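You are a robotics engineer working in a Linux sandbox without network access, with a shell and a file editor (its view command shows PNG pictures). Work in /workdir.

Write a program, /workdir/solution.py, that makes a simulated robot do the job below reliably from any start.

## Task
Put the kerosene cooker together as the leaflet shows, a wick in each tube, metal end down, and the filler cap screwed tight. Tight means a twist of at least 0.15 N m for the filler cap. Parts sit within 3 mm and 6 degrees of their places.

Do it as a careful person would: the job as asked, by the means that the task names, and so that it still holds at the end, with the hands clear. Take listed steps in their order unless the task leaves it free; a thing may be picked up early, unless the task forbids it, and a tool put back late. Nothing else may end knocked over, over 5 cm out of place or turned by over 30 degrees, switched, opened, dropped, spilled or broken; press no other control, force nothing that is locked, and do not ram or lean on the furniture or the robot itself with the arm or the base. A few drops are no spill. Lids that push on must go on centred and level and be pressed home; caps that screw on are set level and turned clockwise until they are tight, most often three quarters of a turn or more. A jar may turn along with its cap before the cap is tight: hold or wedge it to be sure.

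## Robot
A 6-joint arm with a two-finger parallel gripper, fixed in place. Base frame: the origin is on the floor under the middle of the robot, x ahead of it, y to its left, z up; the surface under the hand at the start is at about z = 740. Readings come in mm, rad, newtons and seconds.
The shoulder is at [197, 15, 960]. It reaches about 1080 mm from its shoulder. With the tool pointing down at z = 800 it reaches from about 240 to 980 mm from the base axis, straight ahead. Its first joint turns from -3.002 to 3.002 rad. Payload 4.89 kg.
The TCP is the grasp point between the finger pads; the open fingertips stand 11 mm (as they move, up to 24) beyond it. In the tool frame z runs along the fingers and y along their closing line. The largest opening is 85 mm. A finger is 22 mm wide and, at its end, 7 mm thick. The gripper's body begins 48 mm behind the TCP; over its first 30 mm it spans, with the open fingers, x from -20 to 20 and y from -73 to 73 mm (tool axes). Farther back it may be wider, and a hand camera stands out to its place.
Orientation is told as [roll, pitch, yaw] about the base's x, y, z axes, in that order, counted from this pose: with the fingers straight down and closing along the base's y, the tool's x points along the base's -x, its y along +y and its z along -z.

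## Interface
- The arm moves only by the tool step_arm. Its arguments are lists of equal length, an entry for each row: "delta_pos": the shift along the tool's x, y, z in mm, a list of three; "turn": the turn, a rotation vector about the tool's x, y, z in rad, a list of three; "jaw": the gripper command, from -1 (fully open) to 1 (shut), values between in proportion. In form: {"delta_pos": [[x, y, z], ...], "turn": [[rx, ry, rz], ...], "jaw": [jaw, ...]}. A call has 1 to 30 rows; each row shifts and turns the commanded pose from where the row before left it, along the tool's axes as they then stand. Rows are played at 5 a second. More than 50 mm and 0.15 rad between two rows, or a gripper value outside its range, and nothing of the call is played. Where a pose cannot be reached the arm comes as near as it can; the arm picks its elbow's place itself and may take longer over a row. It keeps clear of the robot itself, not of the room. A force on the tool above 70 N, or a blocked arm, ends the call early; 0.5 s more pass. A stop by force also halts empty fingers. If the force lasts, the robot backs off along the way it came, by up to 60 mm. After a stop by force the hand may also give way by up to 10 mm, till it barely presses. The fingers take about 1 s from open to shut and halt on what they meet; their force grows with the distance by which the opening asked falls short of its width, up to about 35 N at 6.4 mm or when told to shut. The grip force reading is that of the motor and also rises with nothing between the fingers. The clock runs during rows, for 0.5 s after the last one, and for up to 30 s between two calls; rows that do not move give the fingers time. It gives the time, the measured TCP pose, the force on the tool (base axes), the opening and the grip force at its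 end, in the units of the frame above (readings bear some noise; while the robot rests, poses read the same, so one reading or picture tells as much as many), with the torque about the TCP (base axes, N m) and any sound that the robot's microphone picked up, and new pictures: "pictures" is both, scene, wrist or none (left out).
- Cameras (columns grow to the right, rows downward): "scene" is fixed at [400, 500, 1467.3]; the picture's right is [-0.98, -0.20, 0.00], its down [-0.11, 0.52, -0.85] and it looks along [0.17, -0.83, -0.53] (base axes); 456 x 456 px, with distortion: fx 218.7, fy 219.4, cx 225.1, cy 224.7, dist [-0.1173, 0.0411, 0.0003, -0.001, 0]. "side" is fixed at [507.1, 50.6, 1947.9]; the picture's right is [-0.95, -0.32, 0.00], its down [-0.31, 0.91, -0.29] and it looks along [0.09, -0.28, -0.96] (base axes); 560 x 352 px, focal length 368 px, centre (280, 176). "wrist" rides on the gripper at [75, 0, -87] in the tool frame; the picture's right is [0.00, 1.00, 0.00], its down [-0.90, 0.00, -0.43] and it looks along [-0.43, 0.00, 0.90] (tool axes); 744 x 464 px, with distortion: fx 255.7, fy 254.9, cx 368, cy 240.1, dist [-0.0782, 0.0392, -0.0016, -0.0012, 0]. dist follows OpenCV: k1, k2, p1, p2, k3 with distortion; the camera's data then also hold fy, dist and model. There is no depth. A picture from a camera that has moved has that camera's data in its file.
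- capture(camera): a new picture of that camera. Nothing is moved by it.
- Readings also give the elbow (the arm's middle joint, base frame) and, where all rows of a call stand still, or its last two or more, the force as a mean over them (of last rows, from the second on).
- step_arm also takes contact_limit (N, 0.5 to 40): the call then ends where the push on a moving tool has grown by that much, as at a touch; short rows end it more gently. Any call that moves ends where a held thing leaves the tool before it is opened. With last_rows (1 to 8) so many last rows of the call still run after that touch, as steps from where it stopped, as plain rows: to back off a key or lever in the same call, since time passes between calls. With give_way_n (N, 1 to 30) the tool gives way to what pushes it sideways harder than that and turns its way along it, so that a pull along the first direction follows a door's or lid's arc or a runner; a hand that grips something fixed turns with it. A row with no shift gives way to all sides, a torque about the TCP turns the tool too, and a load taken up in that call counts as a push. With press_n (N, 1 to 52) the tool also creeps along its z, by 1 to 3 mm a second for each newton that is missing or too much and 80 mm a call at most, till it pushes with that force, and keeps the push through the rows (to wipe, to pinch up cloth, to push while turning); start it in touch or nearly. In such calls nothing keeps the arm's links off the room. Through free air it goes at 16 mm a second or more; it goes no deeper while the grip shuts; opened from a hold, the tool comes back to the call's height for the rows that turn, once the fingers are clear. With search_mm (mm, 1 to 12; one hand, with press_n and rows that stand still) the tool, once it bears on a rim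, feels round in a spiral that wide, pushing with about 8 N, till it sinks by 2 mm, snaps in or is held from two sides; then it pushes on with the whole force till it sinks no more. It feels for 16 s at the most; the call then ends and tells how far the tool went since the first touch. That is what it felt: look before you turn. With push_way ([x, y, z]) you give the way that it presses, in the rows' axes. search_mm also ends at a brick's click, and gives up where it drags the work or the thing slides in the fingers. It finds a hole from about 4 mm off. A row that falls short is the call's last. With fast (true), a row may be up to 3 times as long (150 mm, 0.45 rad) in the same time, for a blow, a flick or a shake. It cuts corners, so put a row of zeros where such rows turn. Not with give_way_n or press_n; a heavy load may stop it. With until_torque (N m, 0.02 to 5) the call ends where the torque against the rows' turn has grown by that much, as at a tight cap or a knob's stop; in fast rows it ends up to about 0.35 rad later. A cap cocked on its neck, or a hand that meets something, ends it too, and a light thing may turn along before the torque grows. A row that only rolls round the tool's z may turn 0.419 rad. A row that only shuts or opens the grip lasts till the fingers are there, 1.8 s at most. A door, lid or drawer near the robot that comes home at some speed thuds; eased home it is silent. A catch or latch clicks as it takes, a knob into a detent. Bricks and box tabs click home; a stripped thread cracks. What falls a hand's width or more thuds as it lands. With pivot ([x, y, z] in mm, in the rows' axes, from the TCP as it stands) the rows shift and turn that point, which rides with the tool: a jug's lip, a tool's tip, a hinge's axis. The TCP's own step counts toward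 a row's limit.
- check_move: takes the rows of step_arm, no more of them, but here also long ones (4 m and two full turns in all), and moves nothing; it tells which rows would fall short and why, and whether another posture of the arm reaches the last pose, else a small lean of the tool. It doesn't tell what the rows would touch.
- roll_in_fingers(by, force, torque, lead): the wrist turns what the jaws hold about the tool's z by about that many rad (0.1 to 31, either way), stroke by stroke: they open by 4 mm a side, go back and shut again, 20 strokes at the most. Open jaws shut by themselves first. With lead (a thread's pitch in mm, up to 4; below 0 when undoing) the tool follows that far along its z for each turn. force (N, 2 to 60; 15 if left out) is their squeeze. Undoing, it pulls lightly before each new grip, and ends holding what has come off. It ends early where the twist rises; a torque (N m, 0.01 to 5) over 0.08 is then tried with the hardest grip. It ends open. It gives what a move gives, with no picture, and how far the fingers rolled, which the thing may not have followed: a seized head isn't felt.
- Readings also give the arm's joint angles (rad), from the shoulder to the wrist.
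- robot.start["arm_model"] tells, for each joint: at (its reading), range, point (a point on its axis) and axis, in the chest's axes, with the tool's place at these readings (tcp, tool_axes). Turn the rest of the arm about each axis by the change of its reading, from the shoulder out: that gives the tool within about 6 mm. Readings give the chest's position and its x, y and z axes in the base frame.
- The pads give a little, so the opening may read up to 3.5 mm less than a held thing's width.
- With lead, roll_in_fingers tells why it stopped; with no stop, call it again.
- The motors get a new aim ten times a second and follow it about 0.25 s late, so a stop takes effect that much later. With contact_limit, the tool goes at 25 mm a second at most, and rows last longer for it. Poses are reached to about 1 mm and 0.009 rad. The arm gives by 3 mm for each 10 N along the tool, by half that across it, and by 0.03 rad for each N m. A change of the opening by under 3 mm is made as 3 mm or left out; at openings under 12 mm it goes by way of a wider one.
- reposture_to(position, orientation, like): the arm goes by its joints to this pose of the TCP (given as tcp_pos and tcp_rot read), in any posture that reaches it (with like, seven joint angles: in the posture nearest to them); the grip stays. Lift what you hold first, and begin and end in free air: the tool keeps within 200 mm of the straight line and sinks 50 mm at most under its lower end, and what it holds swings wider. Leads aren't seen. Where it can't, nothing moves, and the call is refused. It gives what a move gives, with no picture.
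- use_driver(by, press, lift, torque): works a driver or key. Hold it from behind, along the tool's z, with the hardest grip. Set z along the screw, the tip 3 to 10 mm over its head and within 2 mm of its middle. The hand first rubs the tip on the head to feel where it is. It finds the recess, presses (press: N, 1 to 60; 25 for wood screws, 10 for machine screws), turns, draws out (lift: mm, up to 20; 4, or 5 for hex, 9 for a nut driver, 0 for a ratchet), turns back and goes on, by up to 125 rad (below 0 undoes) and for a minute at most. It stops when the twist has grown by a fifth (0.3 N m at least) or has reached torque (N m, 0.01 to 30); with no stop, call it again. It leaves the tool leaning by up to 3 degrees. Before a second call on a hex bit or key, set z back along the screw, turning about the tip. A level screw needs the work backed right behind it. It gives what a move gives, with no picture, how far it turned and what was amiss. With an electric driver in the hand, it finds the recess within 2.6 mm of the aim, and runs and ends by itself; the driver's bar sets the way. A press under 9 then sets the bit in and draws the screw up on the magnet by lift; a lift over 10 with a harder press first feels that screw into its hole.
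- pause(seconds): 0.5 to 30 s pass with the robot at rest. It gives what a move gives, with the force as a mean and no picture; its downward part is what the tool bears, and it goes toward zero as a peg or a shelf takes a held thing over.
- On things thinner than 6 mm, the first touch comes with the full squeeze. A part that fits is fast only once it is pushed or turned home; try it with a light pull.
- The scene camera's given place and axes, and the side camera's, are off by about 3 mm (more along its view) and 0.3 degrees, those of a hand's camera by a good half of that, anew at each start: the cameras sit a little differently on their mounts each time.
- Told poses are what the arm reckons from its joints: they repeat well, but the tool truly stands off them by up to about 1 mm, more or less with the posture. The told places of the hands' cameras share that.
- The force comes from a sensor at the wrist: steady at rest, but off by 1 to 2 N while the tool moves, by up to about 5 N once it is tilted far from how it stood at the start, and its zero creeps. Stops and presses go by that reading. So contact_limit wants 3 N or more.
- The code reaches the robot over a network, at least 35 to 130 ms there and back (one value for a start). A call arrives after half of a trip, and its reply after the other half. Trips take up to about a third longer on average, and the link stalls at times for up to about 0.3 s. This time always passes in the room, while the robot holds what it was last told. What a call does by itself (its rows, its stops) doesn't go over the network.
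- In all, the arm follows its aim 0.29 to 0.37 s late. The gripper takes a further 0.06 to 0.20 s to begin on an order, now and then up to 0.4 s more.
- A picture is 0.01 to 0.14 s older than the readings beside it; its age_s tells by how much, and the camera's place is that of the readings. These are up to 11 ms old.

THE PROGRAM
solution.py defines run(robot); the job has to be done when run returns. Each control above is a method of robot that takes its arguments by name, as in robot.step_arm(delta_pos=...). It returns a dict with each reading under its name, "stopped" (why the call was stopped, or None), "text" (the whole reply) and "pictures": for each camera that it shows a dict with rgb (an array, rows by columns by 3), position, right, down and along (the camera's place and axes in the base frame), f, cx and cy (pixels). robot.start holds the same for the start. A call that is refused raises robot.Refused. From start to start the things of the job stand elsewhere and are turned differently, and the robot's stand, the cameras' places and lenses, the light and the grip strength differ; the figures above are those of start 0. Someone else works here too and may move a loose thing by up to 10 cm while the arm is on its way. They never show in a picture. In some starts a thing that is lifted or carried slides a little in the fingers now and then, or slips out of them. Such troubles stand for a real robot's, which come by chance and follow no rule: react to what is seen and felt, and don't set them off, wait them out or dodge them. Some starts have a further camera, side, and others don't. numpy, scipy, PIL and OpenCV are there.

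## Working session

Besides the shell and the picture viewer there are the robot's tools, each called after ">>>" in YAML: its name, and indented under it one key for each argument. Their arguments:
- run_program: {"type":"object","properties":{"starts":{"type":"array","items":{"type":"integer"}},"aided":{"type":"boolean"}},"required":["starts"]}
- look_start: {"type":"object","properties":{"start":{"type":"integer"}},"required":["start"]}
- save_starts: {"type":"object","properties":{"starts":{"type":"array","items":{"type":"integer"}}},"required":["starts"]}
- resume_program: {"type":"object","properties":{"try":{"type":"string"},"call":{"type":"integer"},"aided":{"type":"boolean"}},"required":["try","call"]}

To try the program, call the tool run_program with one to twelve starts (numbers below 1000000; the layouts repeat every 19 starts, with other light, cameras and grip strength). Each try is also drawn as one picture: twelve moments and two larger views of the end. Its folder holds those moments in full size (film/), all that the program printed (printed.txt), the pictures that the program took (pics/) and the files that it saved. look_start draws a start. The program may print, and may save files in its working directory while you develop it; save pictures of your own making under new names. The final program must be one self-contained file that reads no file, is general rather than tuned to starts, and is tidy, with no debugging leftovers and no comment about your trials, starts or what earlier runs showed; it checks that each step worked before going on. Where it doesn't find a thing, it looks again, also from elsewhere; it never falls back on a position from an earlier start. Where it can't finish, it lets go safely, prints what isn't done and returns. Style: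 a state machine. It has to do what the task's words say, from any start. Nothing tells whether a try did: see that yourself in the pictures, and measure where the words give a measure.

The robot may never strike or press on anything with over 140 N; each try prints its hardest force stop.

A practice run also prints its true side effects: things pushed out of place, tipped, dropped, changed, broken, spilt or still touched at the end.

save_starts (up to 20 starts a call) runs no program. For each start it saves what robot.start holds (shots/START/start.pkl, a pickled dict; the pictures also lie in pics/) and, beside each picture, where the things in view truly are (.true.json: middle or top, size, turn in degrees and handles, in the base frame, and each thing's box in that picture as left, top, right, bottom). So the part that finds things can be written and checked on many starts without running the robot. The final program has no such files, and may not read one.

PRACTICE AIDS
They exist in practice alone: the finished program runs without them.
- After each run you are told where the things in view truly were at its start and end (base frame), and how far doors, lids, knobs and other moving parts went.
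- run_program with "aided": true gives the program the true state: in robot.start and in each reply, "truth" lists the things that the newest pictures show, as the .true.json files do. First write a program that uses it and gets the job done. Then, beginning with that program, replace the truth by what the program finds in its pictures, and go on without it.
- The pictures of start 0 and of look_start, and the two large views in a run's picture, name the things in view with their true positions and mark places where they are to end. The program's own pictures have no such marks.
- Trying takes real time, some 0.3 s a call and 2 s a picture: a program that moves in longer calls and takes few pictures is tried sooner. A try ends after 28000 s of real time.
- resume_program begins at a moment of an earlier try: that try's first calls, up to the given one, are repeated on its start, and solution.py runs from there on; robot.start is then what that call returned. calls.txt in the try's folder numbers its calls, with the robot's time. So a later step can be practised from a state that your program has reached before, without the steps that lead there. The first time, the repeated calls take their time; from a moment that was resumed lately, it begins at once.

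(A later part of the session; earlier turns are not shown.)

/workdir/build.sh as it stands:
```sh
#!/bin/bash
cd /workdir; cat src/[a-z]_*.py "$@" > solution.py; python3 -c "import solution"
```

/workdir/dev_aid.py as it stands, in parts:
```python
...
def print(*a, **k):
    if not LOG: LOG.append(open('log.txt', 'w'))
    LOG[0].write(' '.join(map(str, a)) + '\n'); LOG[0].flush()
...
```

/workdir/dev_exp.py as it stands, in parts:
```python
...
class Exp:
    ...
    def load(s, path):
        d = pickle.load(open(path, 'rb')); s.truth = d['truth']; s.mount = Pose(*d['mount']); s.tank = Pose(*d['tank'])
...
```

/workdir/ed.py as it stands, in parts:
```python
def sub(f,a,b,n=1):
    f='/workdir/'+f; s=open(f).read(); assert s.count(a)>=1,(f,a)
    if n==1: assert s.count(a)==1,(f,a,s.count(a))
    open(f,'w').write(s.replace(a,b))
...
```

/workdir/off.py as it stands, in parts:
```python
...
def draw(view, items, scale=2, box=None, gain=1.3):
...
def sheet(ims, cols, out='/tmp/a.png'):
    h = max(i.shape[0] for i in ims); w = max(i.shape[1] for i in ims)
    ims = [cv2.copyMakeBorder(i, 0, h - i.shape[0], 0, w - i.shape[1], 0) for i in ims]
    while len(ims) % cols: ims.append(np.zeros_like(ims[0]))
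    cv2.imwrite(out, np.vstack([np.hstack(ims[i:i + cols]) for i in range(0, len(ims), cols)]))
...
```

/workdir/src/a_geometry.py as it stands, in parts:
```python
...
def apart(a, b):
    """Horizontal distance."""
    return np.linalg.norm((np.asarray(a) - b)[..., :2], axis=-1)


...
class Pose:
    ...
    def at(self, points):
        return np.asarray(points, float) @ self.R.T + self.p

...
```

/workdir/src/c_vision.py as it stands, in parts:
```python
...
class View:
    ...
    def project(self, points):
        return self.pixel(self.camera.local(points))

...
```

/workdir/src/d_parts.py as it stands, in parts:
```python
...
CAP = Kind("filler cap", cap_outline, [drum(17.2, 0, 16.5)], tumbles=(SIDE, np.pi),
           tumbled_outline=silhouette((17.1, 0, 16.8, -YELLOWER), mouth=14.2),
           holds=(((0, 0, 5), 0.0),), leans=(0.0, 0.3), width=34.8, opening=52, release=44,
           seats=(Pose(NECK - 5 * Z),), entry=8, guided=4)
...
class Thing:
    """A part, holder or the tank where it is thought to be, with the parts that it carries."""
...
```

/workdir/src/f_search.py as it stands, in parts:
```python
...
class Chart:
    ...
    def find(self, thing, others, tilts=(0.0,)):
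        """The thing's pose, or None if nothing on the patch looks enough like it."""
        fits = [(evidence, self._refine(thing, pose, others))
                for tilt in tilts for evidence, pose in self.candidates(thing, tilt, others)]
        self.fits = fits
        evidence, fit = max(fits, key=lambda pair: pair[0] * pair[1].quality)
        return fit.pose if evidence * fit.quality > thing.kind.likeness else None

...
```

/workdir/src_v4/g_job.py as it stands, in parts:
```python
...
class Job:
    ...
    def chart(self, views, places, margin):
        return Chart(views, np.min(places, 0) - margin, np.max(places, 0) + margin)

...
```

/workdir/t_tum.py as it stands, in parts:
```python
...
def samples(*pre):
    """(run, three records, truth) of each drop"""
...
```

```bash
cd /workdir; sed -n 290,530p src/g_job.py; cat dev.py dev_drop.py
```

```text
            part.pose, self.held = fit.pose, tool.inv() * fit.pose

    def measure_tank(self, view):
        """Measures the tank anew; False if it is not there."""
        tank, others = self.bench.tank, self.bench.others(self.bench.tank)
        changes = shifts(4, 1)
        evidence = scan([view], tank, tank.pose, changes, others)
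        start = tank.pose.shifted(changes[np.argmax(evidence - 0.01 * np.linalg.norm(changes, axis=1))])
        fit = Fit([view], tank, start, (1.5, 1.5, 0, 0, 0, 0.01), others, (3, 2, 1.5))
        self.log("tank", fit=fit, thing=tank)
        if fit.quality > 0.25:
            tank.place(fit.pose)
        return fit.quality > 0.25

    def aim(self):
        """Brings the part right over its seat, by pictures that show both."""
        arm, kind = self.arm, self.part.kind
        for _ in range(3):
            view = self.look()
            self.measure_hold(view)
            if not self.measure_tank(view):
                return self.tank_moved()
            goal = self.over_seat(kind.entry + 5) * Pose([*NUDGES[self.misses], 0])
            far = np.linalg.norm(goal.p - arm.pose.p) > 3
            level = Pose([*goal.p[:2], arm.aim.p[2]], goal.R)
            if far and not arm.move(level, goal, step=12, contact_limit=8):
                break
            if not arm.settle(goal, self.held.p) or not far:
                break
        return self.interrupted() if self.lost_hold() else self.insert

    def insert(self):
        """Lowers the part by feel, harder if it sticks, and after a miss with a search."""
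        arm, kind = self.arm, self.part.kind
        for limit in (4, 8):
            if self.off_seat().p[2] > min(kind.guided, 5) and not self.lost_hold():
                arm.feel(-(self.off_seat().p[2] + 8) * Z, limit, step=2.5)
                self.log("lowered", off=self.off_seat().p)
        stuck = self.off_seat().p[2] > kind.guided and not self.lost_hold()
        if stuck and (kind in (OUTER, SHIELD) or self.misses in (1, 3, 4)):
            arm.feel_round()
            self.log("searched", off=self.off_seat().p, text=str(arm.stopped))
        return self.interrupted() if self.lost_hold() else self.confirm

    def confirm(self):
        """Makes sure, before letting go, that the part is down in its seat and not beside it."""
        kind = self.part.kind
        if kind not in (STRAINER, WICK):
            view = self.look()
            self.measure_hold(view)
            self.measure_tank(view)
        off = self.off_seat()
        self.log("confirm", off=off.p, tilt=np.degrees(off.tilt))
        if off.p[2] > kind.guided:
            if kind in (STRAINER, WICK, LEG) and 3 < abs(kind.entry - off.p[2]) < 13:
                # It stands on the mouth of its hole, which tells how far it has slid along the fingers.
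                self.held = self.held.shifted((kind.entry - off.p[2]) * self.arm.pose.R[2])
            return self.setback(f"the {kind.name} did not go in", self.withdraw)
        if self.misses < 3 and (np.hypot(*off.p[:2]) > 4 + off.p[2] / 5 or off.tilt > 0.06):
            return self.setback(f"the {kind.name} did not sit straight", self.withdraw)
        return self.release

    def withdraw(self):
        self.misses += 1
        rise = max(self.part.kind.entry + 14 - self.off_seat().p[2], 8)
        if not self.arm.move(self.arm.aim.shifted(rise * Z), step=8, rest=2):
            return self.interrupted()
        return self.aim if self.misses < len(NUDGES) else self.put_back

    def release(self):
        arm, kind = self.arm, self.part.kind
        arm.grip(kind.release)
        self.held = None
        self.part.put_on(self.bench.tank, self.seat)
        self.back_off()
        return self.check

    def back_off(self):
        height = self.arm.aim.p[2] + hover_over(self.part.kind, self.grip)
        self.arm.move(self.bench.way_up(self.arm.aim, height)[0], step=20, rest=2)

    def fit_near(self, views, pose):
        kind = self.part.kind
        slack = (1.5, 1.5, 0.6, 0.015, 0.015, 0.03 * (kind.turns < ROUND))
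        return Fit(views, self.part, pose, slack, self.bench.others(self.part), (3, 2, 1.5))

    def seated(self, views):
        fit = self.fit_near(views, self.part.pose)
        self.log("check", fit=fit, thing=self.part)
        off = self.part.pose.inv() * fit.pose
        return fit.quality > 0.24 and np.linalg.norm(off.p) < 3 and off.tilt < 0.05

    def check(self):
        """Looks at the part that was let go, from more sides if there is doubt."""
        part, kind, views = self.part, self.part.kind, [self.look()]
        self.measure_tank(views[0])
        if not self.seated(views):
            height = part.pose.p[2] + kind.height + 60 - TABLE
            views = [self.look_from(part.pose.p, height, self.arm.outward(part.pose.p) + roll)
                     for roll in (-1.5, 0, 1.5)]
            if not self.measure_tank(views[1]):
                return self.tank_moved()
            if not self.seated(views):
                return self.setback(f"the {kind.name} is not in its place", self.retake)
        return self.tick_off

    def tick_off(self):
        if self.part.kind is CAP and not self.tight:
            return self.screw
        self.to_do.pop(0)
        self.part, self.setbacks = None, 0
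        return self.choose

    def screw(self):
        """Turns the cap about the neck's axis until the twist rises."""
        arm, tool, rolled = self.arm, self.bench.over_neck(), 0.0
        arm.opening = CAP.release
        if not tool:
            return self.out_of_reach(self.bench.tank)
        if not arm.move(self.bench.way_up(tool, arm.aim.p[2])[0], tool.shifted(22 * Z)):
            return self.interrupted()
        if not self.measure_tank(self.look()):
            return self.tank_moved()
        tool = self.bench.over_neck() or tool
        arm.feel(tool.p - arm.aim.p, 5)
        arm.settle(tool, tip_reach(CAP.width) * Z)
        while rolled < 30 and not (arm.stopped and rolled):
            rolled += arm.roll(by=16, force=20, torque=CAP_TORQUE, lead=CAP_PITCH) + 0.01
            self.log("rolled", rolled=rolled, text=str(arm.stopped))
        twisted = "torque asked" in (arm.stopped or "")
        self.tight = twisted and rolled > CAP_SINKS / CAP_PITCH * np.pi
        if twisted and not self.tight:
            arm.roll(by=-rolled - 3, force=20, lead=-CAP_PITCH)
        arm.grip(CAP.release)
        self.back_off()
        if not self.tight:
            return self.setback("the filler cap did not get tight", self.retake)
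        self.part.take_off()
        self.part.put_on(self.bench.tank, self.seat.shifted(-CAP_SINKS * Z))
        return self.check

    # -- when something is amiss

    def search(self):
        """Looks for the wanted thing round its last place, then all over the table."""
        bench, thing = self.bench, self.wanted
        others = bench.others(thing)
        pose = self.chart(self.look_around(thing.pose.p), [thing.pose.p], 140 + thing.kind.radius).find(thing, others)
        for stations in SWEEPS:
            if not pose:
                views = self.sweep(stations)
                pose = self.chart(views, [v.tool.p for v in views], 350).find(thing, others)
        if not pose:
            self.trouble = f"the {thing.kind.name} could not be found"
            return self.give_up
        self.log("found " + thing.kind.name, at=pose.p, by=pose.p - thing.pose.p)
        thing.place(pose)
        return self.resume

    def draw_in(self):
        """Slides the top ring or the tank nearer to the robot."""
        arm, thing = self.arm, self.wanted
        way, play = self.bench.way_to_draw(thing), HOOK_PLAY * (thing.kind is RING)
        if not way:
            self.stuck.append(thing)
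            return self.resume
        pull, tool, opening = way
        arm.opening = opening
        if self.travel(tool):
            if thing.kind is TANK:
                arm.grip(0)
            arm.move(tool.shifted(pull + play * unit(pull)), step=5, contact_limit=25)
            self.log("drawn in", pull=pull)
            arm.grip(opening)
            arm.move(arm.aim.shifted(-play / 2 * unit(pull)))
            thing.place(thing.pose.shifted(pull))
        return self.search

    def retake(self):
        """Finds a part that was let go beside its seat, so that it can be taken again."""
        part, bench = self.part, self.bench
        height = part.pose.p[2] + part.kind.height + 80 - TABLE
        views = [self.look_from(part.pose.p, height, self.arm.outward(part.pose.p) + roll)
                 for roll in (1.5, 0, -1.5)]
        changes = np.vstack([shifts(16, 1.5) + z * Z for z in np.arange(0, min(part.kind.entry, 45) + 3, 2)])
        evidence = scan(views, part, part.pose, changes, bench.others(part), blur=1.5)
        fit = self.fit_near(views, part.pose.shifted(changes[evidence.argmax()]))
        self.log("retake", fit=fit, thing=part)
        if fit.quality > 0.15 and np.linalg.norm(fit.pose.p - part.pose.p) < 3 and fit.pose.tilt < 0.05:
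            return self.tick_off
        part.take_off()
        if fit.quality < 0.25:
            self.wanted = part
            return self.search
        part.pose = fit.pose
        return self.choose

    def recover(self):
        """Looks for a part that slipped out of the fingers."""
        arm, part = self.arm, self.part
        part.pose, self.held = self.taken_from, None
        arm.grip(FULL_OPENING)
        if part.kind in (WICK, LEG):
            return self.choose
        self.wanted = part
        return self.search

    def put_back(self):
        """Sets the held part down where it was taken."""
        arm, part = self.arm, self.part
        over = self.taken_from.shifted(26 * Z) * self.held.inv()
        if self.travel(over):
            arm.settle(over, self.held.p)
            arm.feel(-40 * Z, step=2.5)
            if arm.pose.p[2] > over.p[2] - 16:
                arm.feel_round()
        part.pose, self.held = arm.pose * self.held, None
        arm.grip(part.kind.opening)
        return self.choose

    def give_up(self):
        if self.held and not self.lost_hold():
            self.put_back()
        return self.finish

    def finish(self):
        arm, bench = self.arm, self.bench
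        arm.move(*bench.way_up(arm.aim, max(bench.top(bench.things) + 100, TABLE + SWEEP_HEIGHT)))
        if self.to_do:
            print(f"Stopped: {self.trouble}. Not put in: {', '.join(kind.name for kind in self.to_do)}.")
        else:
            print("The cooker is put together and its filler cap is tight.")


def run(robot):
    Job(robot).run()


import pickle, os, time, builtins
np.set_printoptions(precision=1, suppress=True, linewidth=200)
NAMES = {'stove tank': TANK, 'fuel strainer': STRAINER, 'filler cap': CAP, 'stove wick': WICK, 'inner burner sleeve': INNER,
         'outer burner sleeve': OUTER, 'heat shield': SHIELD, 'stove leg': LEG, 'top ring': RING, 'pot grate': GRATE, 'wick holder': WICK_HOLDER, 'leg holder': LEG_HOLDER}
KINDS = {k.name: k for k in NAMES.values()}
LOG = []
def note(*a):
    if not LOG: LOG.append(open('log.txt', 'w'))
    LOG[0].write(' '.join(map(str, a)) + '\n'); LOG[0].flush()
class Spy:
    def __init__(s, robot): s.r = robot; s.start = robot.start; s.n = 0; s.truth = robot.start.get('truth', []); s.t = 0; s.Refused = getattr(robot, 'Refused', Exception)
    def __getattr__(s, k):
        def f(**kw):
            r = getattr(s.r, k)(**kw); s.n += 1; s.t = r.get('time_s', s.t)
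            if k == 'capture': s.truth = r.get('truth', [])
            if r.get('stopped') and 'force on the tool changed' not in r['stopped'] and 'torque asked' not in r['stopped']: note('   ! call', s.n, k, r['stopped'][:110])
            for key in r:
                if 'sound' in key or 'heard' in key: note('   ! sound', s.n, r[key])
            return r
        return f
class Dev(Job):
    def __init__(s, robot):
        s.spy = Spy(robot); Job.__init__(s, s.spy); s.records = []
    def look(s):
        import sys
        v = Job.look(s); a = s.arm
        s.records.append(dict(n=s.spy.n, by=sys._getframe(1).f_code.co_name, pic=s.pic, tool=(a.pose.p, a.pose.R), width=a.width, truth=s.spy.truth, state=s.dump()))
        return v
    def dump(s):
        P = lambda p: None if p is None else (p.p.copy(), p.R.copy())
        T = s.bench.things; I = lambda t: T.index(t) if t in T else None
        return dict(things=[(t.kind.name, P(t.pose), P(t.seat), I(t.base)) for t in T], mount=P(s.mount), to_do=[k.name for k in s.to_do], table=TABLE,
                    part=I(s.part), grip=P(s.grip), held=P(s.held), seat=P(s.seat), taken_from=P(s.taken_from), misses=s.misses, tight=s.tight)
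    def restore(s, d):
        P = lambda p: None if p is None else Pose(*p)
        T = s.bench.things = [Thing(KINDS[n], P(p)) for n, p, _, _ in d['things']]
        for t, (n, p, seat, base) in zip(T, d['things']):
            if base is not None: t.put_on(T[base], P(seat)); t.pose = P(p)
            if n == 'tank': s.bench.tank = t
        for k in ('mount', 'grip', 'held', 'seat', 'taken_from'): setattr(s, k, P(d.get(k)))
        s.to_do = [KINDS[n] for n in d['to_do']]; s.misses = d['misses']; s.tight = d.get('tight', False)
        s.part = None if d['part'] is None else T[d['part']]
    def nearest(s, thing, pose=None):
        c = (pose or thing.pose).at(thing.kind.height / 2 * Z)
        L = [t for t in s.spy.truth if NAMES.get(t['name']) is thing.kind]
        return min(L, key=lambda t: np.linalg.norm(t['centre'] - c)) if L else None
    def log(s, tag, fit=None, thing=None, frame=None, **kw):
        a = s.arm; out = f'{s.spy.n:4d} {s.spy.t:6.1f} {tag}'
        if fit is not None:
            R = frame.R if frame else np.eye(3)
            out += f' q {fit.quality:.2f} n {fit.count} sx {fit.spread[0]:.1f} d {(fit.pose.p - thing.pose.p) @ R} r {np.degrees(turn_vector(fit.pose.R @ thing.pose.R.T)) @ R}'
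            t = s.nearest(thing, fit.pose)
            if t: out += f" | true-fit {t['centre'] - fit.pose.at(thing.kind.height / 2 * Z)} tilt {t['tilt']} ({np.degrees(fit.pose.tilt):.1f}) z {t['foot_top_z']}"
        elif not tag.startswith(('choose', 'carry', 'found')):
            out += f" p {a.pose.p} F {a.force} w {a.width} g {a.reply['grasp_force']}"
        for k, v in kw.items(): out += f' {k} {np.round(v, 2) if not isinstance(v, (str, bool)) else v}'
        note(out)
    def save(s):
        for r in s.records: r['pic'] = {k: v for k, v in r['pic'].items() if k != 'rgb'}
        pickle.dump(s.records, open('records.pkl', 'wb'))
_picture = Arm.picture
def _keep(arm):
    Dev.pic = _picture(arm); return Dev.pic
Arm.picture = _keep
def run(robot):
    j = Dev(robot)
    try: j.run()
    finally: j.save()


class Drop(Dev):
    """Practice only: lets parts fall on their way to the tank and photographs them."""
    def __init__(s, robot):
        Dev.__init__(s, robot); s.to_do = [STRAINER, CAP, WICK, WICK, LEG, INNER, OUTER]
        s.rng = np.random.default_rng(int(abs(s.arm.pose.p[0]) * 977) % 100000); s.places = []
    def choose(s):
        if not s.to_do:
            s.sweep(SWEEPS[0]); return None
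        s.stuck = s.bench.loose(RING)
        return Dev.choose(s)
    def carry(s):
        arm, b, kind = s.arm, s.bench, s.part.kind
        pts = np.vstack([t.pose.at(t.kind.points()) for t in b.others(s.part)] + [p[None] for p in s.places])
        hull = cv2.convexHull(np.vstack([t.pose.p for t in b.things])[:, :2].astype(np.float32))
        C = np.c_[s.rng.uniform(300, 900, 400), s.rng.uniform(-700, 100, 400), np.full(400, TABLE)]
        C = [c for c in C if cv2.pointPolygonTest(hull, tuple(c[:2]), True) > 10 and apart(c, arm.hub) < 800]
        c = max(C, key=lambda c: min(apart(pts, c).min(), 75) + s.rng.uniform(0, 20))
        lean = s.rng.uniform(0.2, 0.8)
        tool = Pose(c + Z * 200, pointing(arm.outward(c) + s.rng.uniform(-1, 1), lean))
        low = (tool * s.held).at(kind.points())[:, 2].min()
        mid = (tool * s.held).at(kind.height / 2 * Z)
        tool = tool.shifted([*(c - mid)[:2], TABLE + s.rng.uniform(70, 120) - low])
        s.travel(tool); arm.grip(85); arm.play([STILL] * 8)
        s.held = None; b.things.remove(s.part); s.places.append(c); s.to_do.pop(0)
        s.look_around(c)
        T = [t for r in s.records[-3:] for t in r['truth'] if NAMES.get(t['name']) is kind]
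        t = min(T, key=lambda t: apart(t['centre'], c) - 500 * (t['tilt'] > 5)) if T else None
        note('dropped', kind.name, 'at', c, 'lean %.2f' % lean, '->', t and (np.array(t['centre']) - c, 'tilt', t['tilt'], 'yaw', t['yaw'], t['foot_top_z']))
        if t: s.places[-1] = np.array(t['centre'])
        s.part = None
        return s.choose
def run(robot):
    j = Drop(robot)
    try: j.run()
    finally: j.save()
```

```bash
cd /workdir; cat off.py t_tum.py t_tum2.py t_mem.py ed.py t_plan2.py lg.sh t_sl.py
```

```text
# offline replay of Job's vision methods on run-013+ records (needs ./build.sh dev.py)
import sys, glob; sys.path.insert(0, '/workdir')
from solution import *
import solution
solution.note = lambda *a: None
class Stub:
    start = pickle.load(open('/workdir/shots/0/start.pkl', 'rb'))
def records(run):
    R = pickle.load(open(f'/workdir/runs/{run}/records.pkl', 'rb'))
    files = [f for f in sorted(glob.glob(f'/workdir/runs/{run}/pics/*_wrist.png')) if not f.endswith('/000_wrist.png')]
    for r, f in zip(R, files): r['file'] = f; r['run'] = run
    return R
def runs(*pre): return [p.split('/')[-1] for k in pre for p in sorted(glob.glob(f'/workdir/runs/{k}*')) if os.path.exists(p + '/records.pkl')]
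def at(r):
    """A job in the record's state (table error taken out) and the record's view."""
    j = Dev(Stub()); j.restore(r['state']); j.spy.truth = r['truth']; dz = TABLE - r['state']['table']
    j.log = lambda *a, **k: j.logged.append((a, k)); j.logged = []
    j.arm.pose = j.arm.aim = Pose(*r['tool']); j.arm.width = r['width']
    j.mount = j.mount.shifted(-dz * np.array([0, -0.43, 0.9]))
    for t in j.bench.things:
        if not t.base:
            U, _, V = np.linalg.svd(t.pose.R); t.place(Pose([*t.pose.p[:2], TABLE if t.pose.tilt < .3 and t.pose.p[2] < 750 else t.pose.p[2] + dz], U @ V))
    if j.held:
        j.held = j.held.shifted(j.arm.pose.R.T @ Z * dz); j.part.pose = j.arm.pose * j.held
    pic = dict(r['pic'], rgb=cv2.imread(r['file'])[..., ::-1].copy())
    return j, View(pic, j.mount, j.arm.pose, r['width'])
def err(j, thing, pose=None):
    pose = pose or thing.pose; t = j.nearest(thing, pose)
    return None if t is None else np.array(t['centre']) - pose.at(TRUE_H.get(thing.kind, thing.kind.height) / 2 * Z)
TRUE_H = {INNER: 84, CAP: 17, GRATE: 29}
def draw(view, items, scale=2, box=None, gain=1.3):
    im = (255 * (view.rgb[..., ::-1] / 255) ** (1 / gain)).astype(np.uint8); im = cv2.resize(im, None, fx=scale, fy=scale, interpolation=cv2.INTER_CUBIC)
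    for thing, pose, blockers in items:
        e = Edges(view, thing, pose, blockers)
        if len(e.uv):
            off, w = e.search(1.5)
            for uv, o, k in zip(e.uv, off, w):
                cv2.circle(im, tuple(((uv + .5) * scale).astype(int)), 1, (0, 255, 0) if k > .5 and abs(o) < .9 else (255, 0, 255), -1)
    if box: im = im[max(int(box[1] * scale), 0):int(box[3] * scale), max(int(box[0] * scale), 0):int(box[2] * scale)]
    return im
def sheet(ims, cols, out='/tmp/a.png'):
    h = max(i.shape[0] for i in ims); w = max(i.shape[1] for i in ims)
    ims = [cv2.copyMakeBorder(i, 0, h - i.shape[0], 0, w - i.shape[1], 0) for i in ims]
    while len(ims) % cols: ims.append(np.zeros_like(ims[0]))
    cv2.imwrite(out, np.vstack([np.hstack(ims[i:i + cols]) for i in range(0, len(ims), cols)]))
def first_aims(*pre):
    for run in runs(*pre):
        R = records(run)
        for p, r in zip(R, R[1:]):
            if r['by'] == 'aim' and (p['state']['held'] is None or p['by'] == 'look_from'): yield r
from off import *
def samples(*pre):
    """(run, three records, truth) of each drop"""
    for run in runs(*pre):
        R = records(run); L = [l for l in open(f'/workdir/runs/{run}/log.txt') if l.startswith('dropped')]
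        n = [len(r['state']['to_do']) for r in R]
        ends = [i for i in range(1, len(R)) if n[i] < n[i - 1]]
        for i, l in zip(ends, L):
            name = l[8:l.index(' at ')]; c = np.array(l[l.index('[') + 1:l.index(']')].split(), float)
            T = [t for r in R[i:i + 3] for t in r['truth'] if NAMES.get(t['name']) is KINDS[name] and not (t['tilt'] < 5 and t['foot_top_z'][0] > 744)]
            t = min(T, key=lambda t: apart(t['centre'], c) - 500 * (t['tilt'] > 5 and name != 'wick')) if T else None
            yield run, R[i:i + 3], KINDS[name], c, t
if __name__ == '__main__':
    ims = []
    for run, R, kind, c, t in samples('016_start62', '016_start68', '016_start66'):
        if t and (t['tilt'] > 5 or kind is CAP) and len(ims) < 45 and not (run.endswith('66') and kind not in (STRAINER,)):
            for r in R[::2]:
                j, v = at(r); u = v.project(np.array(t['centre'])); h = max(kind.height, 2 * kind.radius) * 0.45 + 12
                im = draw(v, [], 105 / h, (u[0] - h, u[1] - h, u[0] + h, u[1] + h), 1.2)
                cv2.putText(im, f"{kind.name[:6]} {t['tilt']}", (2, 12), 0, .45, (0, 0, 255)); ims.append(im)
    sheet(ims, 6)
from t_tum import *
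from multiprocessing import Pool
import time
def one(a):
    run, R, kind, c, t = a
    j, _ = at(R[0]); views = [at(r)[1] for r in R]; thing = Thing(kind); t0 = time.process_time()
    if t is None: return f'{run} {kind.name} none'
    ch = j.chart(views, [c], 220); ch.find(thing, j.bench.things, (0.0,) + kind.tumbles)
    out = f"{run[-2:]} {kind.name[:6]:6s} {t['tilt']:3d} z{t['centre'][2]-740:3.0f} |"
    L = sorted(ch.fits, key=lambda p: -p[0] * p[1].quality)
    for e, f in L[:4]:
        d = apart(f.pose.at(TRUE_H.get(kind, kind.height) / 2 * Z), np.array(t['centre']))
        out += f" {np.degrees(f.pose.tilt):3.0f} e{e:.2f} q{f.quality:.2f} d{d:3.0f} |"
    return out + ' %.0fs' % (time.process_time() - t0)
if __name__ == '__main__':
    S = [s for s in samples('016') if not sys.argv[1:] or s[2].name[:3] in sys.argv[1:]]
    S.sort(key=lambda s: s[2].name)
    print('\n'.join(Pool(2).map(one, S)))
from off import *
import resource, time
def rss(): return resource.getrusage(resource.RUSAGE_SELF).ru_maxrss // 1024
run = sys.argv[1]
R = records(run)
print('base', rss())
j, _ = at(R[13])
views = [at(r)[1] for r in R[:8]]
for v in views: v.camera = v.told * j.mount
j.bench.things = [j.bench.tank]; j.views = views
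print('views', rss())
t = time.process_time(); j.take_stock(); print('take_stock', rss(), time.process_time() - t)
for a, k in j.logged: print(a, k)
def sub(f,a,b,n=1):
    f='/workdir/'+f; s=open(f).read(); assert s.count(a)>=1,(f,a)
    if n==1: assert s.count(a)==1,(f,a,s.count(a))
    open(f,'w').write(s.replace(a,b))
def between(f,a,b,new):
    f='/workdir/'+f; s=open(f).read(); i=s.index(a); k=s.index(b,i+1) if b else len(s)
    open(f,'w').write(s[:i]+new+s[k:])
from t_plan import *
rng = np.random.default_rng(0)
for s in (4, 8, 13, 16, 7, 18):
  for shift in [(0, 0)] + [tuple(80 * heading(a)[:2]) for a in (0.5, 1.8, 3.0, -1.0)]:
    j = bench_of(s, shift); b = j.bench; build_to(j, LEG); ring = b.loose(RING)[0]
    if apart(ring.pose.p, b.tank.pose.p) < 245: continue
    t0 = time.process_time()
    h = b.handy(ring); way = None if h else b.way_to_draw(ring)
    print(s, np.round(shift), 'handy', h, way and (way[0], way[2]), '%.1fs' % (time.process_time() - t0))
#!/bin/bash
# lg.sh RUN : setbacks and stops of each start of a run
cd /workdir; for d in runs/$1_*; do echo "== $d $(tail -1 $d/log.txt | cut -c1-12) $(tail -1 $d/printed.txt | cut -c1-110)"; grep -E '!!|! call|! sound' $d/log.txt | sed -E 's/ p \[.*//; s/; the commanded.*//' | cut -c1-120 | head -${2:-8}; done
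import glob, re, sys
import numpy as np
for f in sorted(sum((glob.glob(f'runs/{k}*/log.txt') for k in sys.argv[1:]), [])):
    L = open(f).read().split('\n'); name = None; first = False; out = []; g = None
    for l in L:
        m = re.search(r'choose (.*) cost', l)
        if m: name = m.group(1)
        if ' shut ' in l and g is None: g = l.split(' g ')[1].split()[0]
        if ' carry ' in l: first = True
        if 'in hand' in l and first:
            first = False
            d = np.array(re.search(r' d \[(.*?)\]', l).group(1).split(), float)
            t = re.search(r'true-fit \[(.*?)\]', l); tz = float(t.group(1).split()[2]) if t else 0
            r = np.array(re.search(r' r \[(.*?)\]', l).group(1).split(), float)
            if abs(d[0]) > 2.6 or abs(d[2] - tz) > 3.2 or np.abs(r).max() > 2: out.append(f'{name[:5]}({d[0]:.0f},{d[2]-tz:.0f},r{np.abs(r).max():.0f})')
        if 'left the tool' in l: out.append('OUT:' + name[:5])
    if g: print(f[5:-8], g, ' '.join(out))
```

```bash
cd /workdir; ./build.sh dev.py; python3 - <<'E'
from ed import *
sub('t_tum2.py', "    run, R, kind, c, t = a\n", "    run, R, kind, c, t = S[a]\n")
sub('t_tum2.py', "map(one, S)", "map(one, range(len(S)))")
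E
time python3 t_mem.py 014_start19; time python3 t_tum2.py
```

```text
base 85
views 126
take_stock 290 19.340078547999997
('found top ring',) {'at': array([ 998.5, -141.6,  740. ])}
('found wick holder',) {'at': array([732.7, -98. , 740. ])}
('found leg holder',) {'at': array([875.4,  37.1, 740. ])}
('found heat shield',) {'at': array([ 324. , -578.5,  740. ])}
('found grate',) {'at': array([ 457.6, -764.4,  740. ])}
('found outer sleeve',) {'at': array([ 466.9, -414.8,  740. ])}
('found inner sleeve',) {'at': array([ 579.5, -516.6,  740. ])}
('found filler cap',) {'at': array([ 579.7, -277. ,  740. ])}
('found strainer',) {'at': array([ 662.1, -220.1,  740. ])}
016_start60 filler cap none
62 filler 180 z  8 |   0 e0.45 q0.55 d  2 | 180 e0.51 q0.39 d  2 |  90 e0.45 q0.33 d101 |   0 e0.36 q0.22 d107 | 1s
66 filler 180 z  8 | 180 e0.57 q0.52 d  3 |   0 e0.47 q0.64 d  3 |  90 e0.37 q0.28 d269 | 180 e0.41 q0.21 d267 | 1s
68 filler   0 z  8 |   0 e0.50 q0.69 d  1 | 180 e0.45 q0.46 d  0 |  90 e0.31 q0.33 d  6 |   0 e0.18 q0.22 d211 | 1s
71 filler 180 z  8 | 180 e0.54 q0.45 d  0 |   0 e0.45 q0.46 d  1 |  90 e0.34 q0.25 d  2 |  90 e0.24 q0.19 d171 | 1s
016_start74 filler cap none
60 inner   90 z 27 |   0 e0.19 q0.28 d 24 |   0 e0.20 q0.20 d202 |  90 e0.31 q0.08 d  3 |  90 e0.19 q0.07 d245 | 2s
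62 inner   90 z 28 |  90 e0.38 q0.33 d  2 |   0 e0.19 q0.25 d223 |   0 e0.17 q0.22 d164 |  90 e0.21 q0.07 d 28 | 2s
66 inner   90 z 28 |  90 e0.41 q0.17 d  4 |   0 e0.18 q0.35 d 10 |   0 e0.18 q0.22 d216 | 180 e0.22 q0.05 d149 | 2s
68 inner   90 z 28 |  90 e0.30 q0.23 d  4 |   0 e0.19 q0.32 d  5 |   0 e0.18 q0.14 d312 |  90 e0.22 q0.08 d160 | 2s
71 inner    0 z 42 |   0 e0.66 q0.85 d  1 | 180 e0.46 q0.17 d  3 |   0 e0.18 q0.10 d164 | 180 e0.18 q0.04 d119 | 2s
74 inner   90 z 28 |  90 e0.37 q0.30 d  6 |   0 e0.17 q0.34 d  5 |   0 e0.17 q0.16 d179 | 180 e0.18 q0.06 d164 | 2s
60 leg     90 z 33 |   0 e0.27 q0.29 d256 |  92 e0.32 q0.20 d 74 |  92 e0.30 q0.17 d 62 |   0 e0.17 q0.17 d 50 | 7s
62 leg     92 z 10 |  92 e0.53 q0.78 d  2 |  92 e0.43 q0.54 d 16 |   0 e0.31 q0.22 d160 |   0 e0.21 q0.22 d243 | 6s
66 leg     92 z 10 |  92 e0.40 q0.63 d  3 |  92 e0.35 q0.46 d 22 |   0 e0.34 q0.19 d154 |   0 e0.27 q0.24 d304 | 6s
68 leg     92 z 10 |  92 e0.54 q0.79 d  1 |  92 e0.43 q0.54 d 19 |   0 e0.26 q0.14 d 94 |   0 e0.22 q0.07 d254 | 6s
71 leg     53 z 51 |  92 e0.31 q0.45 d 16 |  92 e0.29 q0.26 d 13 |   0 e0.27 q0.18 d 46 |   0 e0.27 q0.13 d 94 | 7s
74 leg     92 z 10 |  92 e0.50 q0.80 d  2 |  92 e0.42 q0.52 d 28 |   0 e0.23 q0.16 d234 |   0 e0.17 q0.21 d322 | 7s
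60 outer    0 z 40 |   0 e0.55 q0.57 d  0 |   0 e0.17 q0.12 d 11 |  90 e0.21 q0.07 d  4 |  90 e0.15 q0.04 d 13 | 2s
62 outer   90 z 49 |  90 e0.24 q0.29 d  2 |   0 e0.19 q0.24 d  9 |   0 e0.11 q0.16 d 45 |  90 e0.16 q0.05 d 31 | 2s
66 outer   79 z 55 |  90 e0.32 q0.13 d  8 |  90 e0.22 q0.13 d  4 |   0 e0.10 q0.11 d287 |   0 e0.10 q0.10 d314 | 2s
68 outer    0 z 40 |   0 e0.53 q0.51 d  0 |   0 e0.16 q0.12 d 13 |  90 e0.17 q0.09 d  8 |  90 e0.15 q0.02 d157 | 2s
71 outer    0 z 40 |   0 e0.44 q0.45 d  1 |   0 e0.16 q0.12 d 19 |  90 e0.15 q0.08 d174 |  90 e0.19 q0.06 d  8 | 2s
74 outer    0 z 40 |   0 e0.45 q0.61 d  2 |   0 e0.15 q0.18 d 14 |  90 e0.23 q0.12 d 20 |  90 e0.21 q0.08 d 26 | 2s
60 strain  85 z 11 |   0 e0.27 q0.31 d  4 |  85 e0.34 q0.19 d  3 |   0 e0.22 q0.29 d111 | 180 e0.37 q0.17 d  4 | 1s
62 strain  85 z 11 |  85 e0.38 q0.25 d  2 | 180 e0.37 q0.24 d  4 |  85 e0.26 q0.29 d182 |   0 e0.22 q0.27 d 88 | 1s
66 strain 180 z 14 | 180 e0.37 q0.42 d  4 |   0 e0.27 q0.35 d 13 |  85 e0.31 q0.29 d  7 |   0 e0.23 q0.23 d 36 | 1s
68 strain  85 z 11 |  85 e0.45 q0.41 d  1 |   0 e0.28 q0.37 d  9 |   0 e0.25 q0.27 d221 | 180 e0.34 q0.14 d  5 | 1s
71 strain  85 z 11 |   0 e0.29 q0.23 d 18 |  85 e0.37 q0.18 d  2 |   0 e0.21 q0.27 d177 | 180 e0.27 q0.09 d  2 | 1s
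74 strain  85 z 15 | 180 e0.31 q0.28 d240 |  85 e0.29 q0.30 d246 |   0 e0.21 q0.33 d289 |   0 e0.23 q0.22 d260 | 1s
60 wick     0 z 31 |   0 e0.64 q0.66 d  1 |  90 e0.24 q0.28 d140 |  90 e0.24 q0.20 d200 |   0 e0.26 q0.05 d137 | 2s
60 wick     0 z 31 |   0 e0.66 q0.66 d  0 |   0 e0.27 q0.27 d128 |  90 e0.24 q0.27 d141 |  90 e0.25 q0.14 d162 | 2s
62 wick     0 z 31 |   0 e0.66 q0.67 d  2 |  90 e0.28 q0.25 d221 |   0 e0.42 q0.15 d193 |  90 e0.25 q0.20 d219 | 2s
62 wick     0 z 31 |   0 e0.70 q0.71 d  2 |   0 e0.63 q0.68 d 86 |  90 e0.25 q0.36 d237 |  90 e0.25 q0.27 d163 | 2s
66 wick     0 z 31 |   0 e0.71 q0.67 d  3 |   0 e0.30 q0.62 d112 |  90 e0.23 q0.24 d243 |  90 e0.24 q0.22 d169 | 2s
66 wick     0 z 31 |   0 e0.68 q0.83 d  3 |  90 e0.23 q0.24 d147 |  90 e0.23 q0.16 d189 |   0 e0.34 q0.10 d205 | 2s
68 wick    90 z  5 |  90 e0.52 q0.67 d  1 |  90 e0.30 q0.44 d 13 |   0 e0.32 q0.29 d 15 |   0 e0.34 q0.11 d208 | 2s
68 wick     0 z 31 |   0 e0.67 q0.72 d  1 |  90 e0.49 q0.54 d120 |  90 e0.26 q0.27 d131 |   0 e0.32 q0.19 d 93 | 2s
71 wick     0 z 31 |   0 e0.62 q0.62 d  1 |  90 e0.23 q0.41 d 72 |  90 e0.22 q0.19 d198 |   0 e0.28 q0.14 d154 | 2s
71 wick     0 z 31 |   0 e0.46 q0.75 d  2 |  90 e0.28 q0.35 d 17 |   0 e0.29 q0.10 d294 |  90 e0.24 q0.10 d298 | 2s
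74 wick     0 z 31 |   0 e0.73 q0.70 d  2 |  90 e0.26 q0.32 d153 |  90 e0.25 q0.29 d228 |   0 e0.39 q0.13 d205 | 2s
74 wick     0 z 31 |   0 e0.28 q0.42 d272 |   0 e0.29 q0.37 d250 |  90 e0.31 q0.33 d244 |  90 e0.29 q0.32 d 94 | 2s
real	0m19.617s
user	0m19.766s
sys	0m0.406s

real	0m55.785s
user	1m40.688s
sys	0m0.598s
```

```bash
cd /workdir; cat > t_tum3.py <<'E'
from t_tum import *
ims = []
for run, R, kind, c, t in samples('016'):
    if t is None or kind.name[:3] not in sys.argv[1:] or (t['tilt'] < 5 and kind is not CAP): continue
    j, _ = at(R[0]); views = [at(r)[1] for r in R]; thing = Thing(kind)
    tilt = min((0.0,) + kind.tumbles, key=lambda a: abs(np.degrees(a) - t['tilt']))
    ch = j.chart(views, [np.array(t['centre'])], 70 + kind.radius); ch.find(thing, j.bench.things, (tilt,))
    e, f = min(ch.fits, key=lambda p: apart(p[1].pose.at(kind.height / 2 * Z), np.array(t['centre'])))
    for v in views:
        u = v.project(np.array(t['centre'])); h = max(kind.height, 2 * kind.radius) * 0.45 + 12
        for items in ([], [(thing, f.pose, [])]):
            im = draw(v, items, 110 / h, (u[0] - h, u[1] - h, u[0] + h, u[1] + h), 1.2)
            cv2.putText(im, f"{run[-2:]} {t['tilt']} q{f.quality:.2f}", (2, 12), 0, .45, (0, 0, 255)); ims.append(im)
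sheet(ims, 6)
E
python3 t_tum3.py str; cp /tmp/a.png /tmp/b.png;  python3 t_tum3.py fil
```

```text
(no output)
```

View /tmp/b.png

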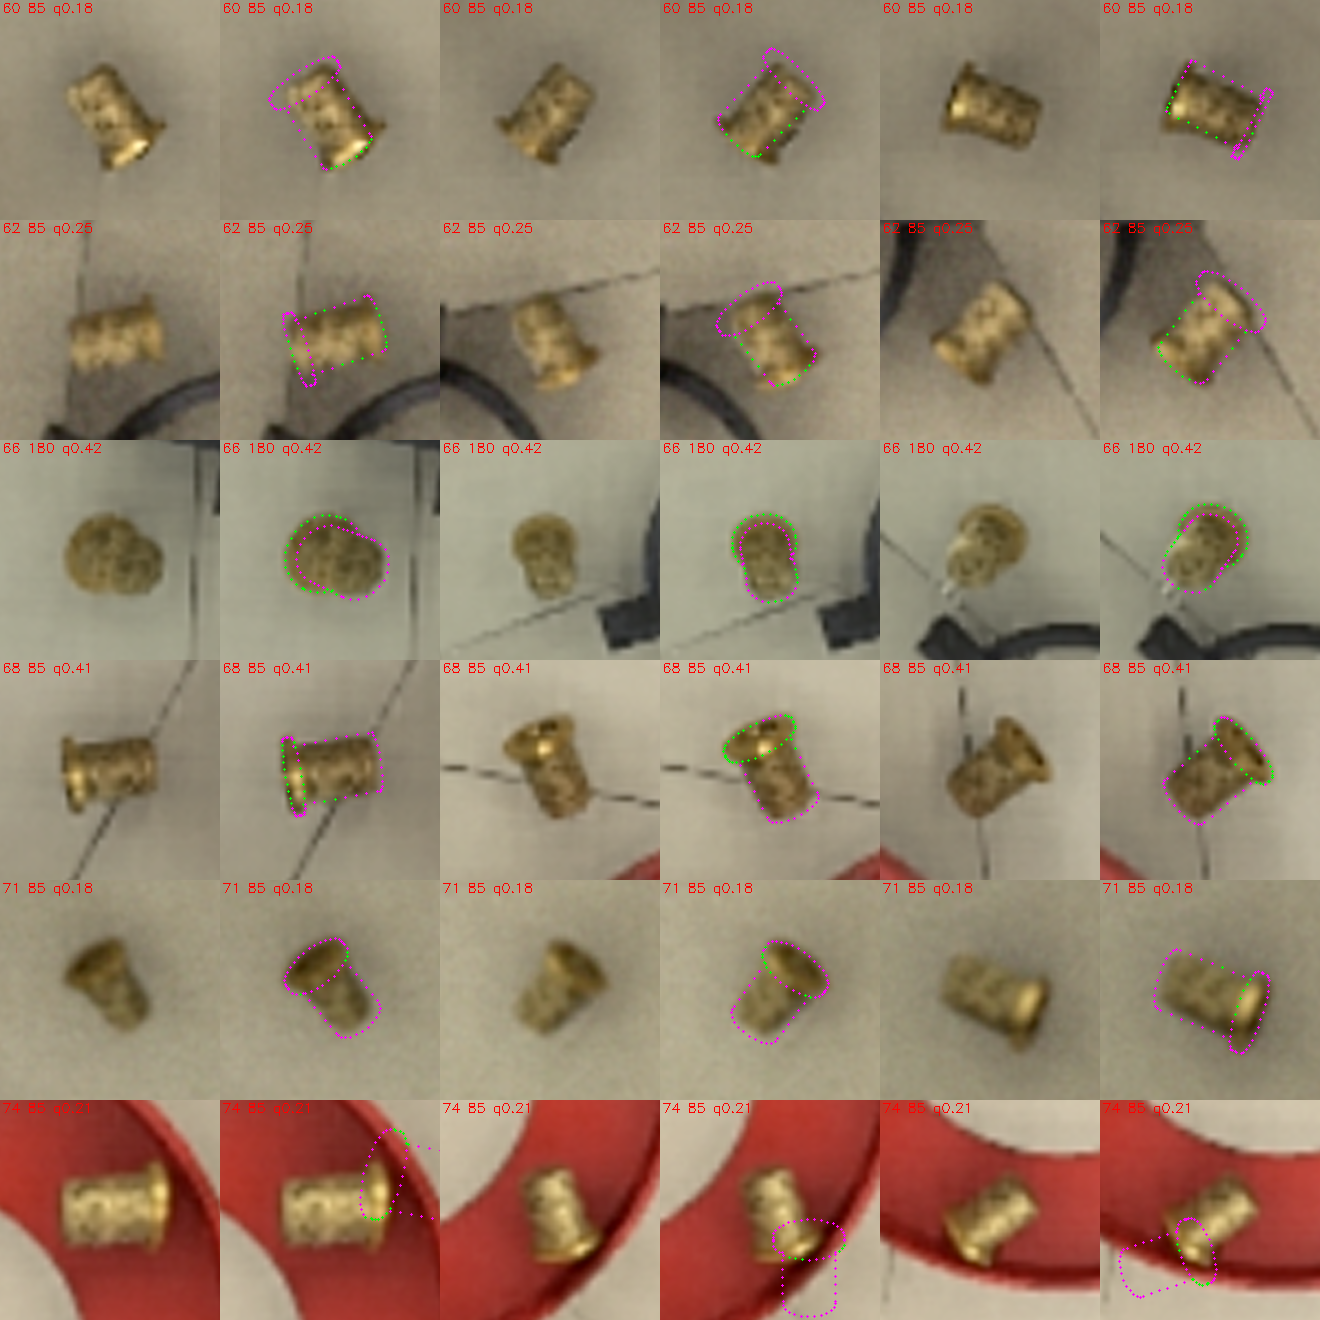

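View /tmp/a.png

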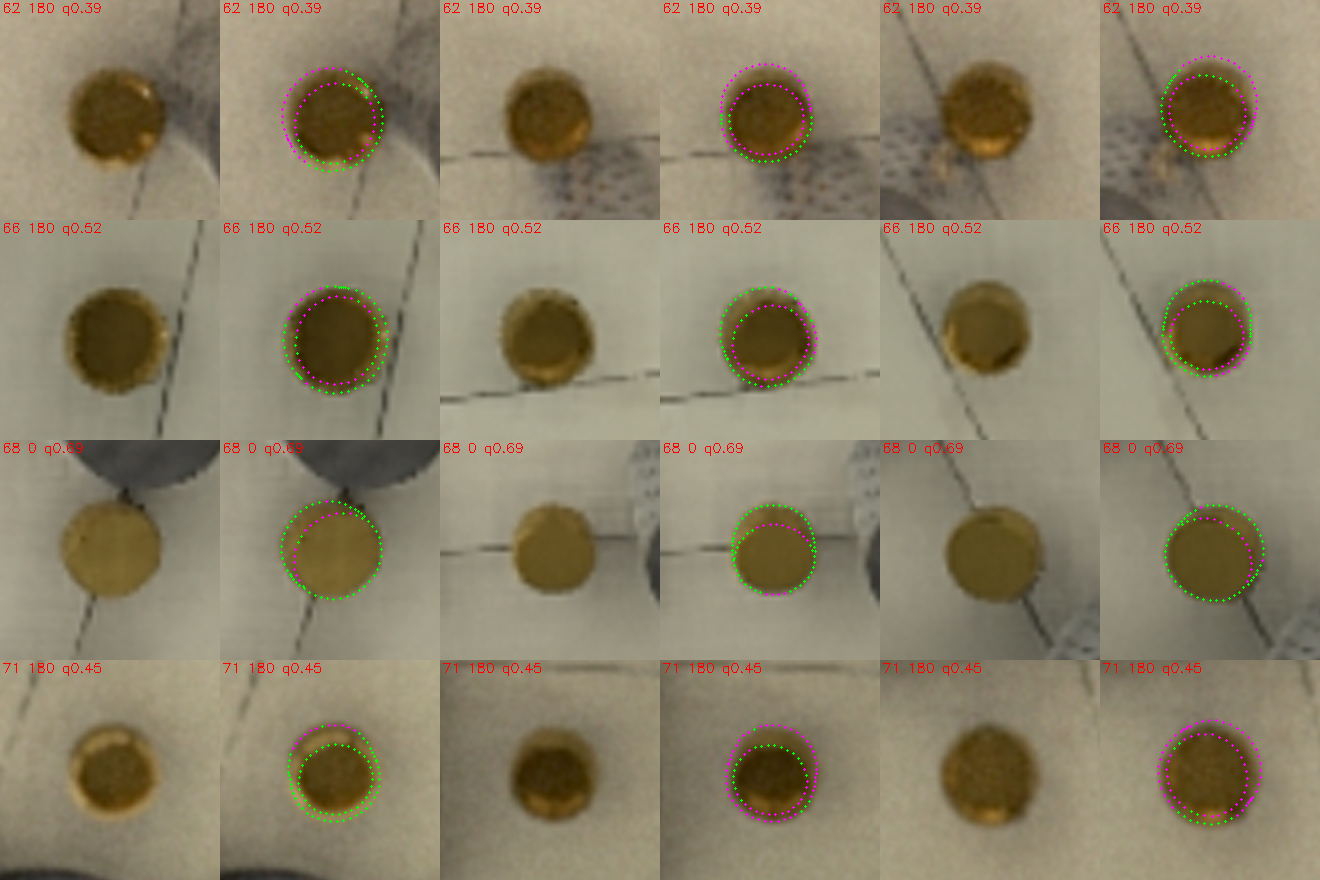

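```bash
cd /workdir; grep -h "left the tool" runs/01[3-6]*/log.txt | head -12; grep -h -B3 -A6 "left the tool" runs/016_start60/log.txt | cut -c1-200 | head -30; cat t_plan.py | head -40; python3 - <<'E'
import pickle
s=pickle.load(open('/workdir/shots/0/start.pkl','rb'))
print(s['arm_model'])
E
```

```text
   ! call 393 step_arm stopped in row 1: the held thing left the tool; the commanded pose is now the measured one
   ! call 285 step_arm stopped in row 4: the held thing left the tool; the commanded pose is now the measured one
   ! call 228 step_arm stopped in row 5: the held thing left the tool; the commanded pose is now the measured one
   ! call 296 step_arm stopped in row 6: the held thing left the tool; the commanded pose is now the measured one
   ! call 313 step_arm stopped in row 14: the held thing left the tool; the commanded pose is now the measured one
   ! call 327 step_arm stopped in row 4: the held thing left the tool; the commanded pose is now the measured one
   ! call 57 step_arm stopped in row 10: the held thing left the tool; the commanded pose is now the measured one
   ! call 212 step_arm stopped in row 4: the held thing left the tool; the commanded pose is now the measured one
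   ! call 250 step_arm stopped in row 6: the held thing left the tool; the commanded pose is now the measured one
   ! call 121 step_arm stopped in row 4: the held thing left the tool; the commanded pose is now the measured one
   ! call 177 step_arm stopped in row 7: the held thing left the tool; the commanded pose is now the measured one
   ! call 93 step_arm stopped in row 15: the held thing left the tool; the commanded pose is now the measured one
 116  284.0 locate q 0.99 n 70 sx 0.1 d [0.  0.7 0. ] r [-0.  0. -0.] | true-fit [ 0.3 -1.1  1.9] tilt 0 (0.0) z [740.0, 824.0]
 119  289.1 down p [ 608.8 -419.3  818.3] F [-0.2  0.9 -0.8] w 76.5 g 0.0 err [0.1 0.6 0.6]
 120  291.3 shut p [ 608.8 -419.4  818.5] F [-0.2  1.3  1.9] w 55.7 g 22.5
   ! call 121 step_arm stopped in row 4: the held thing left the tool; the commanded pose is now the measured one
 121  293.4 !! the hand met something p [ 609.2 -419.5  847.5] F [-1.1  0.6  5.5] w 22.7 g 0.1
 143  331.9 found tank at [ 678.8 -217.8  740. ] by [ 0.2  0.1 -0. ]
 143  331.9 !! the inner sleeve slipped out p [ 573.5 -612.1 1067.5] F [-0.1  0.7 -0.3] w 0.0 g 18.5
 150  348.9 found inner sleeve at [ 610.3 -418.1  740. ] by [1.6 1.8 0. ]
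 150  348.9 choose inner sleeve cost 0.04 lean 0.0 roll 0.03
 153  357.6 locate q 1.00 n 70 sx 0.1 d [ 0.3  0.  -0. ] r [-0. -0.  0.] | true-fit [ 0.4 -0.9  1.9] tilt 0 (0.0) z [740.0, 824.0]
--
 171  399.2 locate q 0.69 n 288 sx 0.1 d [-5.3  4.5  0. ] r [-0. -0.  0.] | true-fit [ 0.8 -1.2 -0. ] tilt 0 (0.0) z [740.0, 820.0]
 174  404.7 down p [ 464.4 -262.5  814.6] F [-0.8  0.8 -0.4] w 24.0 g 0.1 err [-0.4 -0.4 -0.6]
 175  406.4 shut p [ 464.5 -262.5  814.5] F [-0.9  0.9 -0.4] w 4.0 g 19.7
   ! call 177 step_arm stopped in row 7: the held thing left the tool; the commanded pose is now the measured one
   ! sound 177 thud
dropped outer sleeve at [ 429.3 -271.4  740. ] lean 0.22 -> (array([  3.7, -17.6,  40. ]), 'tilt', 0, 'yaw', -140.0, [740.0, 820.0])
from off import *
import time
LAY = pickle.load(open('/workdir/layouts.pkl', 'rb'))
def bench_of(s, shift=(0, 0)):
    j = Dev(Stub()); b = j.bench
    for t in LAY[s]:
        if t['name'] in NAMES:
            k = NAMES[t['name']]
            th = Thing(k, upright([*t['centre'][:2], t['foot_top_z'][0]], np.radians(t['yaw'] - (0 if k is WICK_HOLDER else 90)))); b.things.append(th)
            if k is TANK: b.tank = th; th.place(th.pose.shifted([*shift, 0]))
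    return j
def build_to(j, kind):
    b = j.bench
    for k in LEAFLET_ORDER:
        if k is kind: break
        L = b.loose(k)
        if not L: continue
        n = sum(r.kind is k for r in b.tank.riders)
        L[0].take_off(); L[0].put_on(b.tank, k.seats[n])
if __name__ == '__main__':
  for s in range(19):
    line = f'{s:2d}'
    for kind in (RING, GRATE):
        j = bench_of(s); b = j.bench; build_to(j, kind)
        if not b.loose(kind): line += f' | {kind.name} ?'; continue
        part = b.loose(kind)[0]
        cost, pose, grip = b.choose_grip(part, kind.seats[0])
        line += f' | {kind.name} dist {apart(part.pose.p, j.arm.hub):.0f} cost {cost:.0f}'
        if pose is not None:
            tool = pose * grip; w = np.array(j.arm.posture(tool)[2])
            line += ' wrist %.0f' % min((from_drums(t.pose.local(w), t.kind.drums).min() for t in b.others(part)))
    print(line, '| tank', apart(b.tank.pose.p, j.arm.hub).round())
{'at': [-1.45822, 0.10228, 0.0, 1.69245, 1.7949, 1.5708, -1.45857], 'range': [[-2.96706, 2.96706], [-1.65806, 1.95477], [0.0, 0.0], [0.03491, 2.86234], [-1.15192, 4.76475], [-2.96706, 2.96706], [-3.05433, 3.05433]], 'point': [[60.0, 0.0, 0.0], [197.1, 15.5, 0.0], [197.1, 15.5, 0.0], [71.8, -42.4, 422.8], [114.8, -422.2, 335.7], [241.0, -407.9, 335.7], [252.2, -507.2, 235.7]], 'axis': [[0.0, 0.0, 1.0], [0.9937, 0.1124, 0.0], [0.0, 0.0, 0.0], [0.9937, 0.1124, 0.0], [-0.9937, -0.1124, 0.0], [-0.1124, 0.9937, -0.0001], [0.0001, -0.0001, -1.0]], 'slides': [False, False, False, False, False, False, False], 'tcp': [252.3, -507.3, 93.7], 'tool_axes': [[-1.0, -0.0003, -0.0001], [-0.0003, 1.0, -0.0001], [0.0001, -0.0001, -1.0]]}
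```

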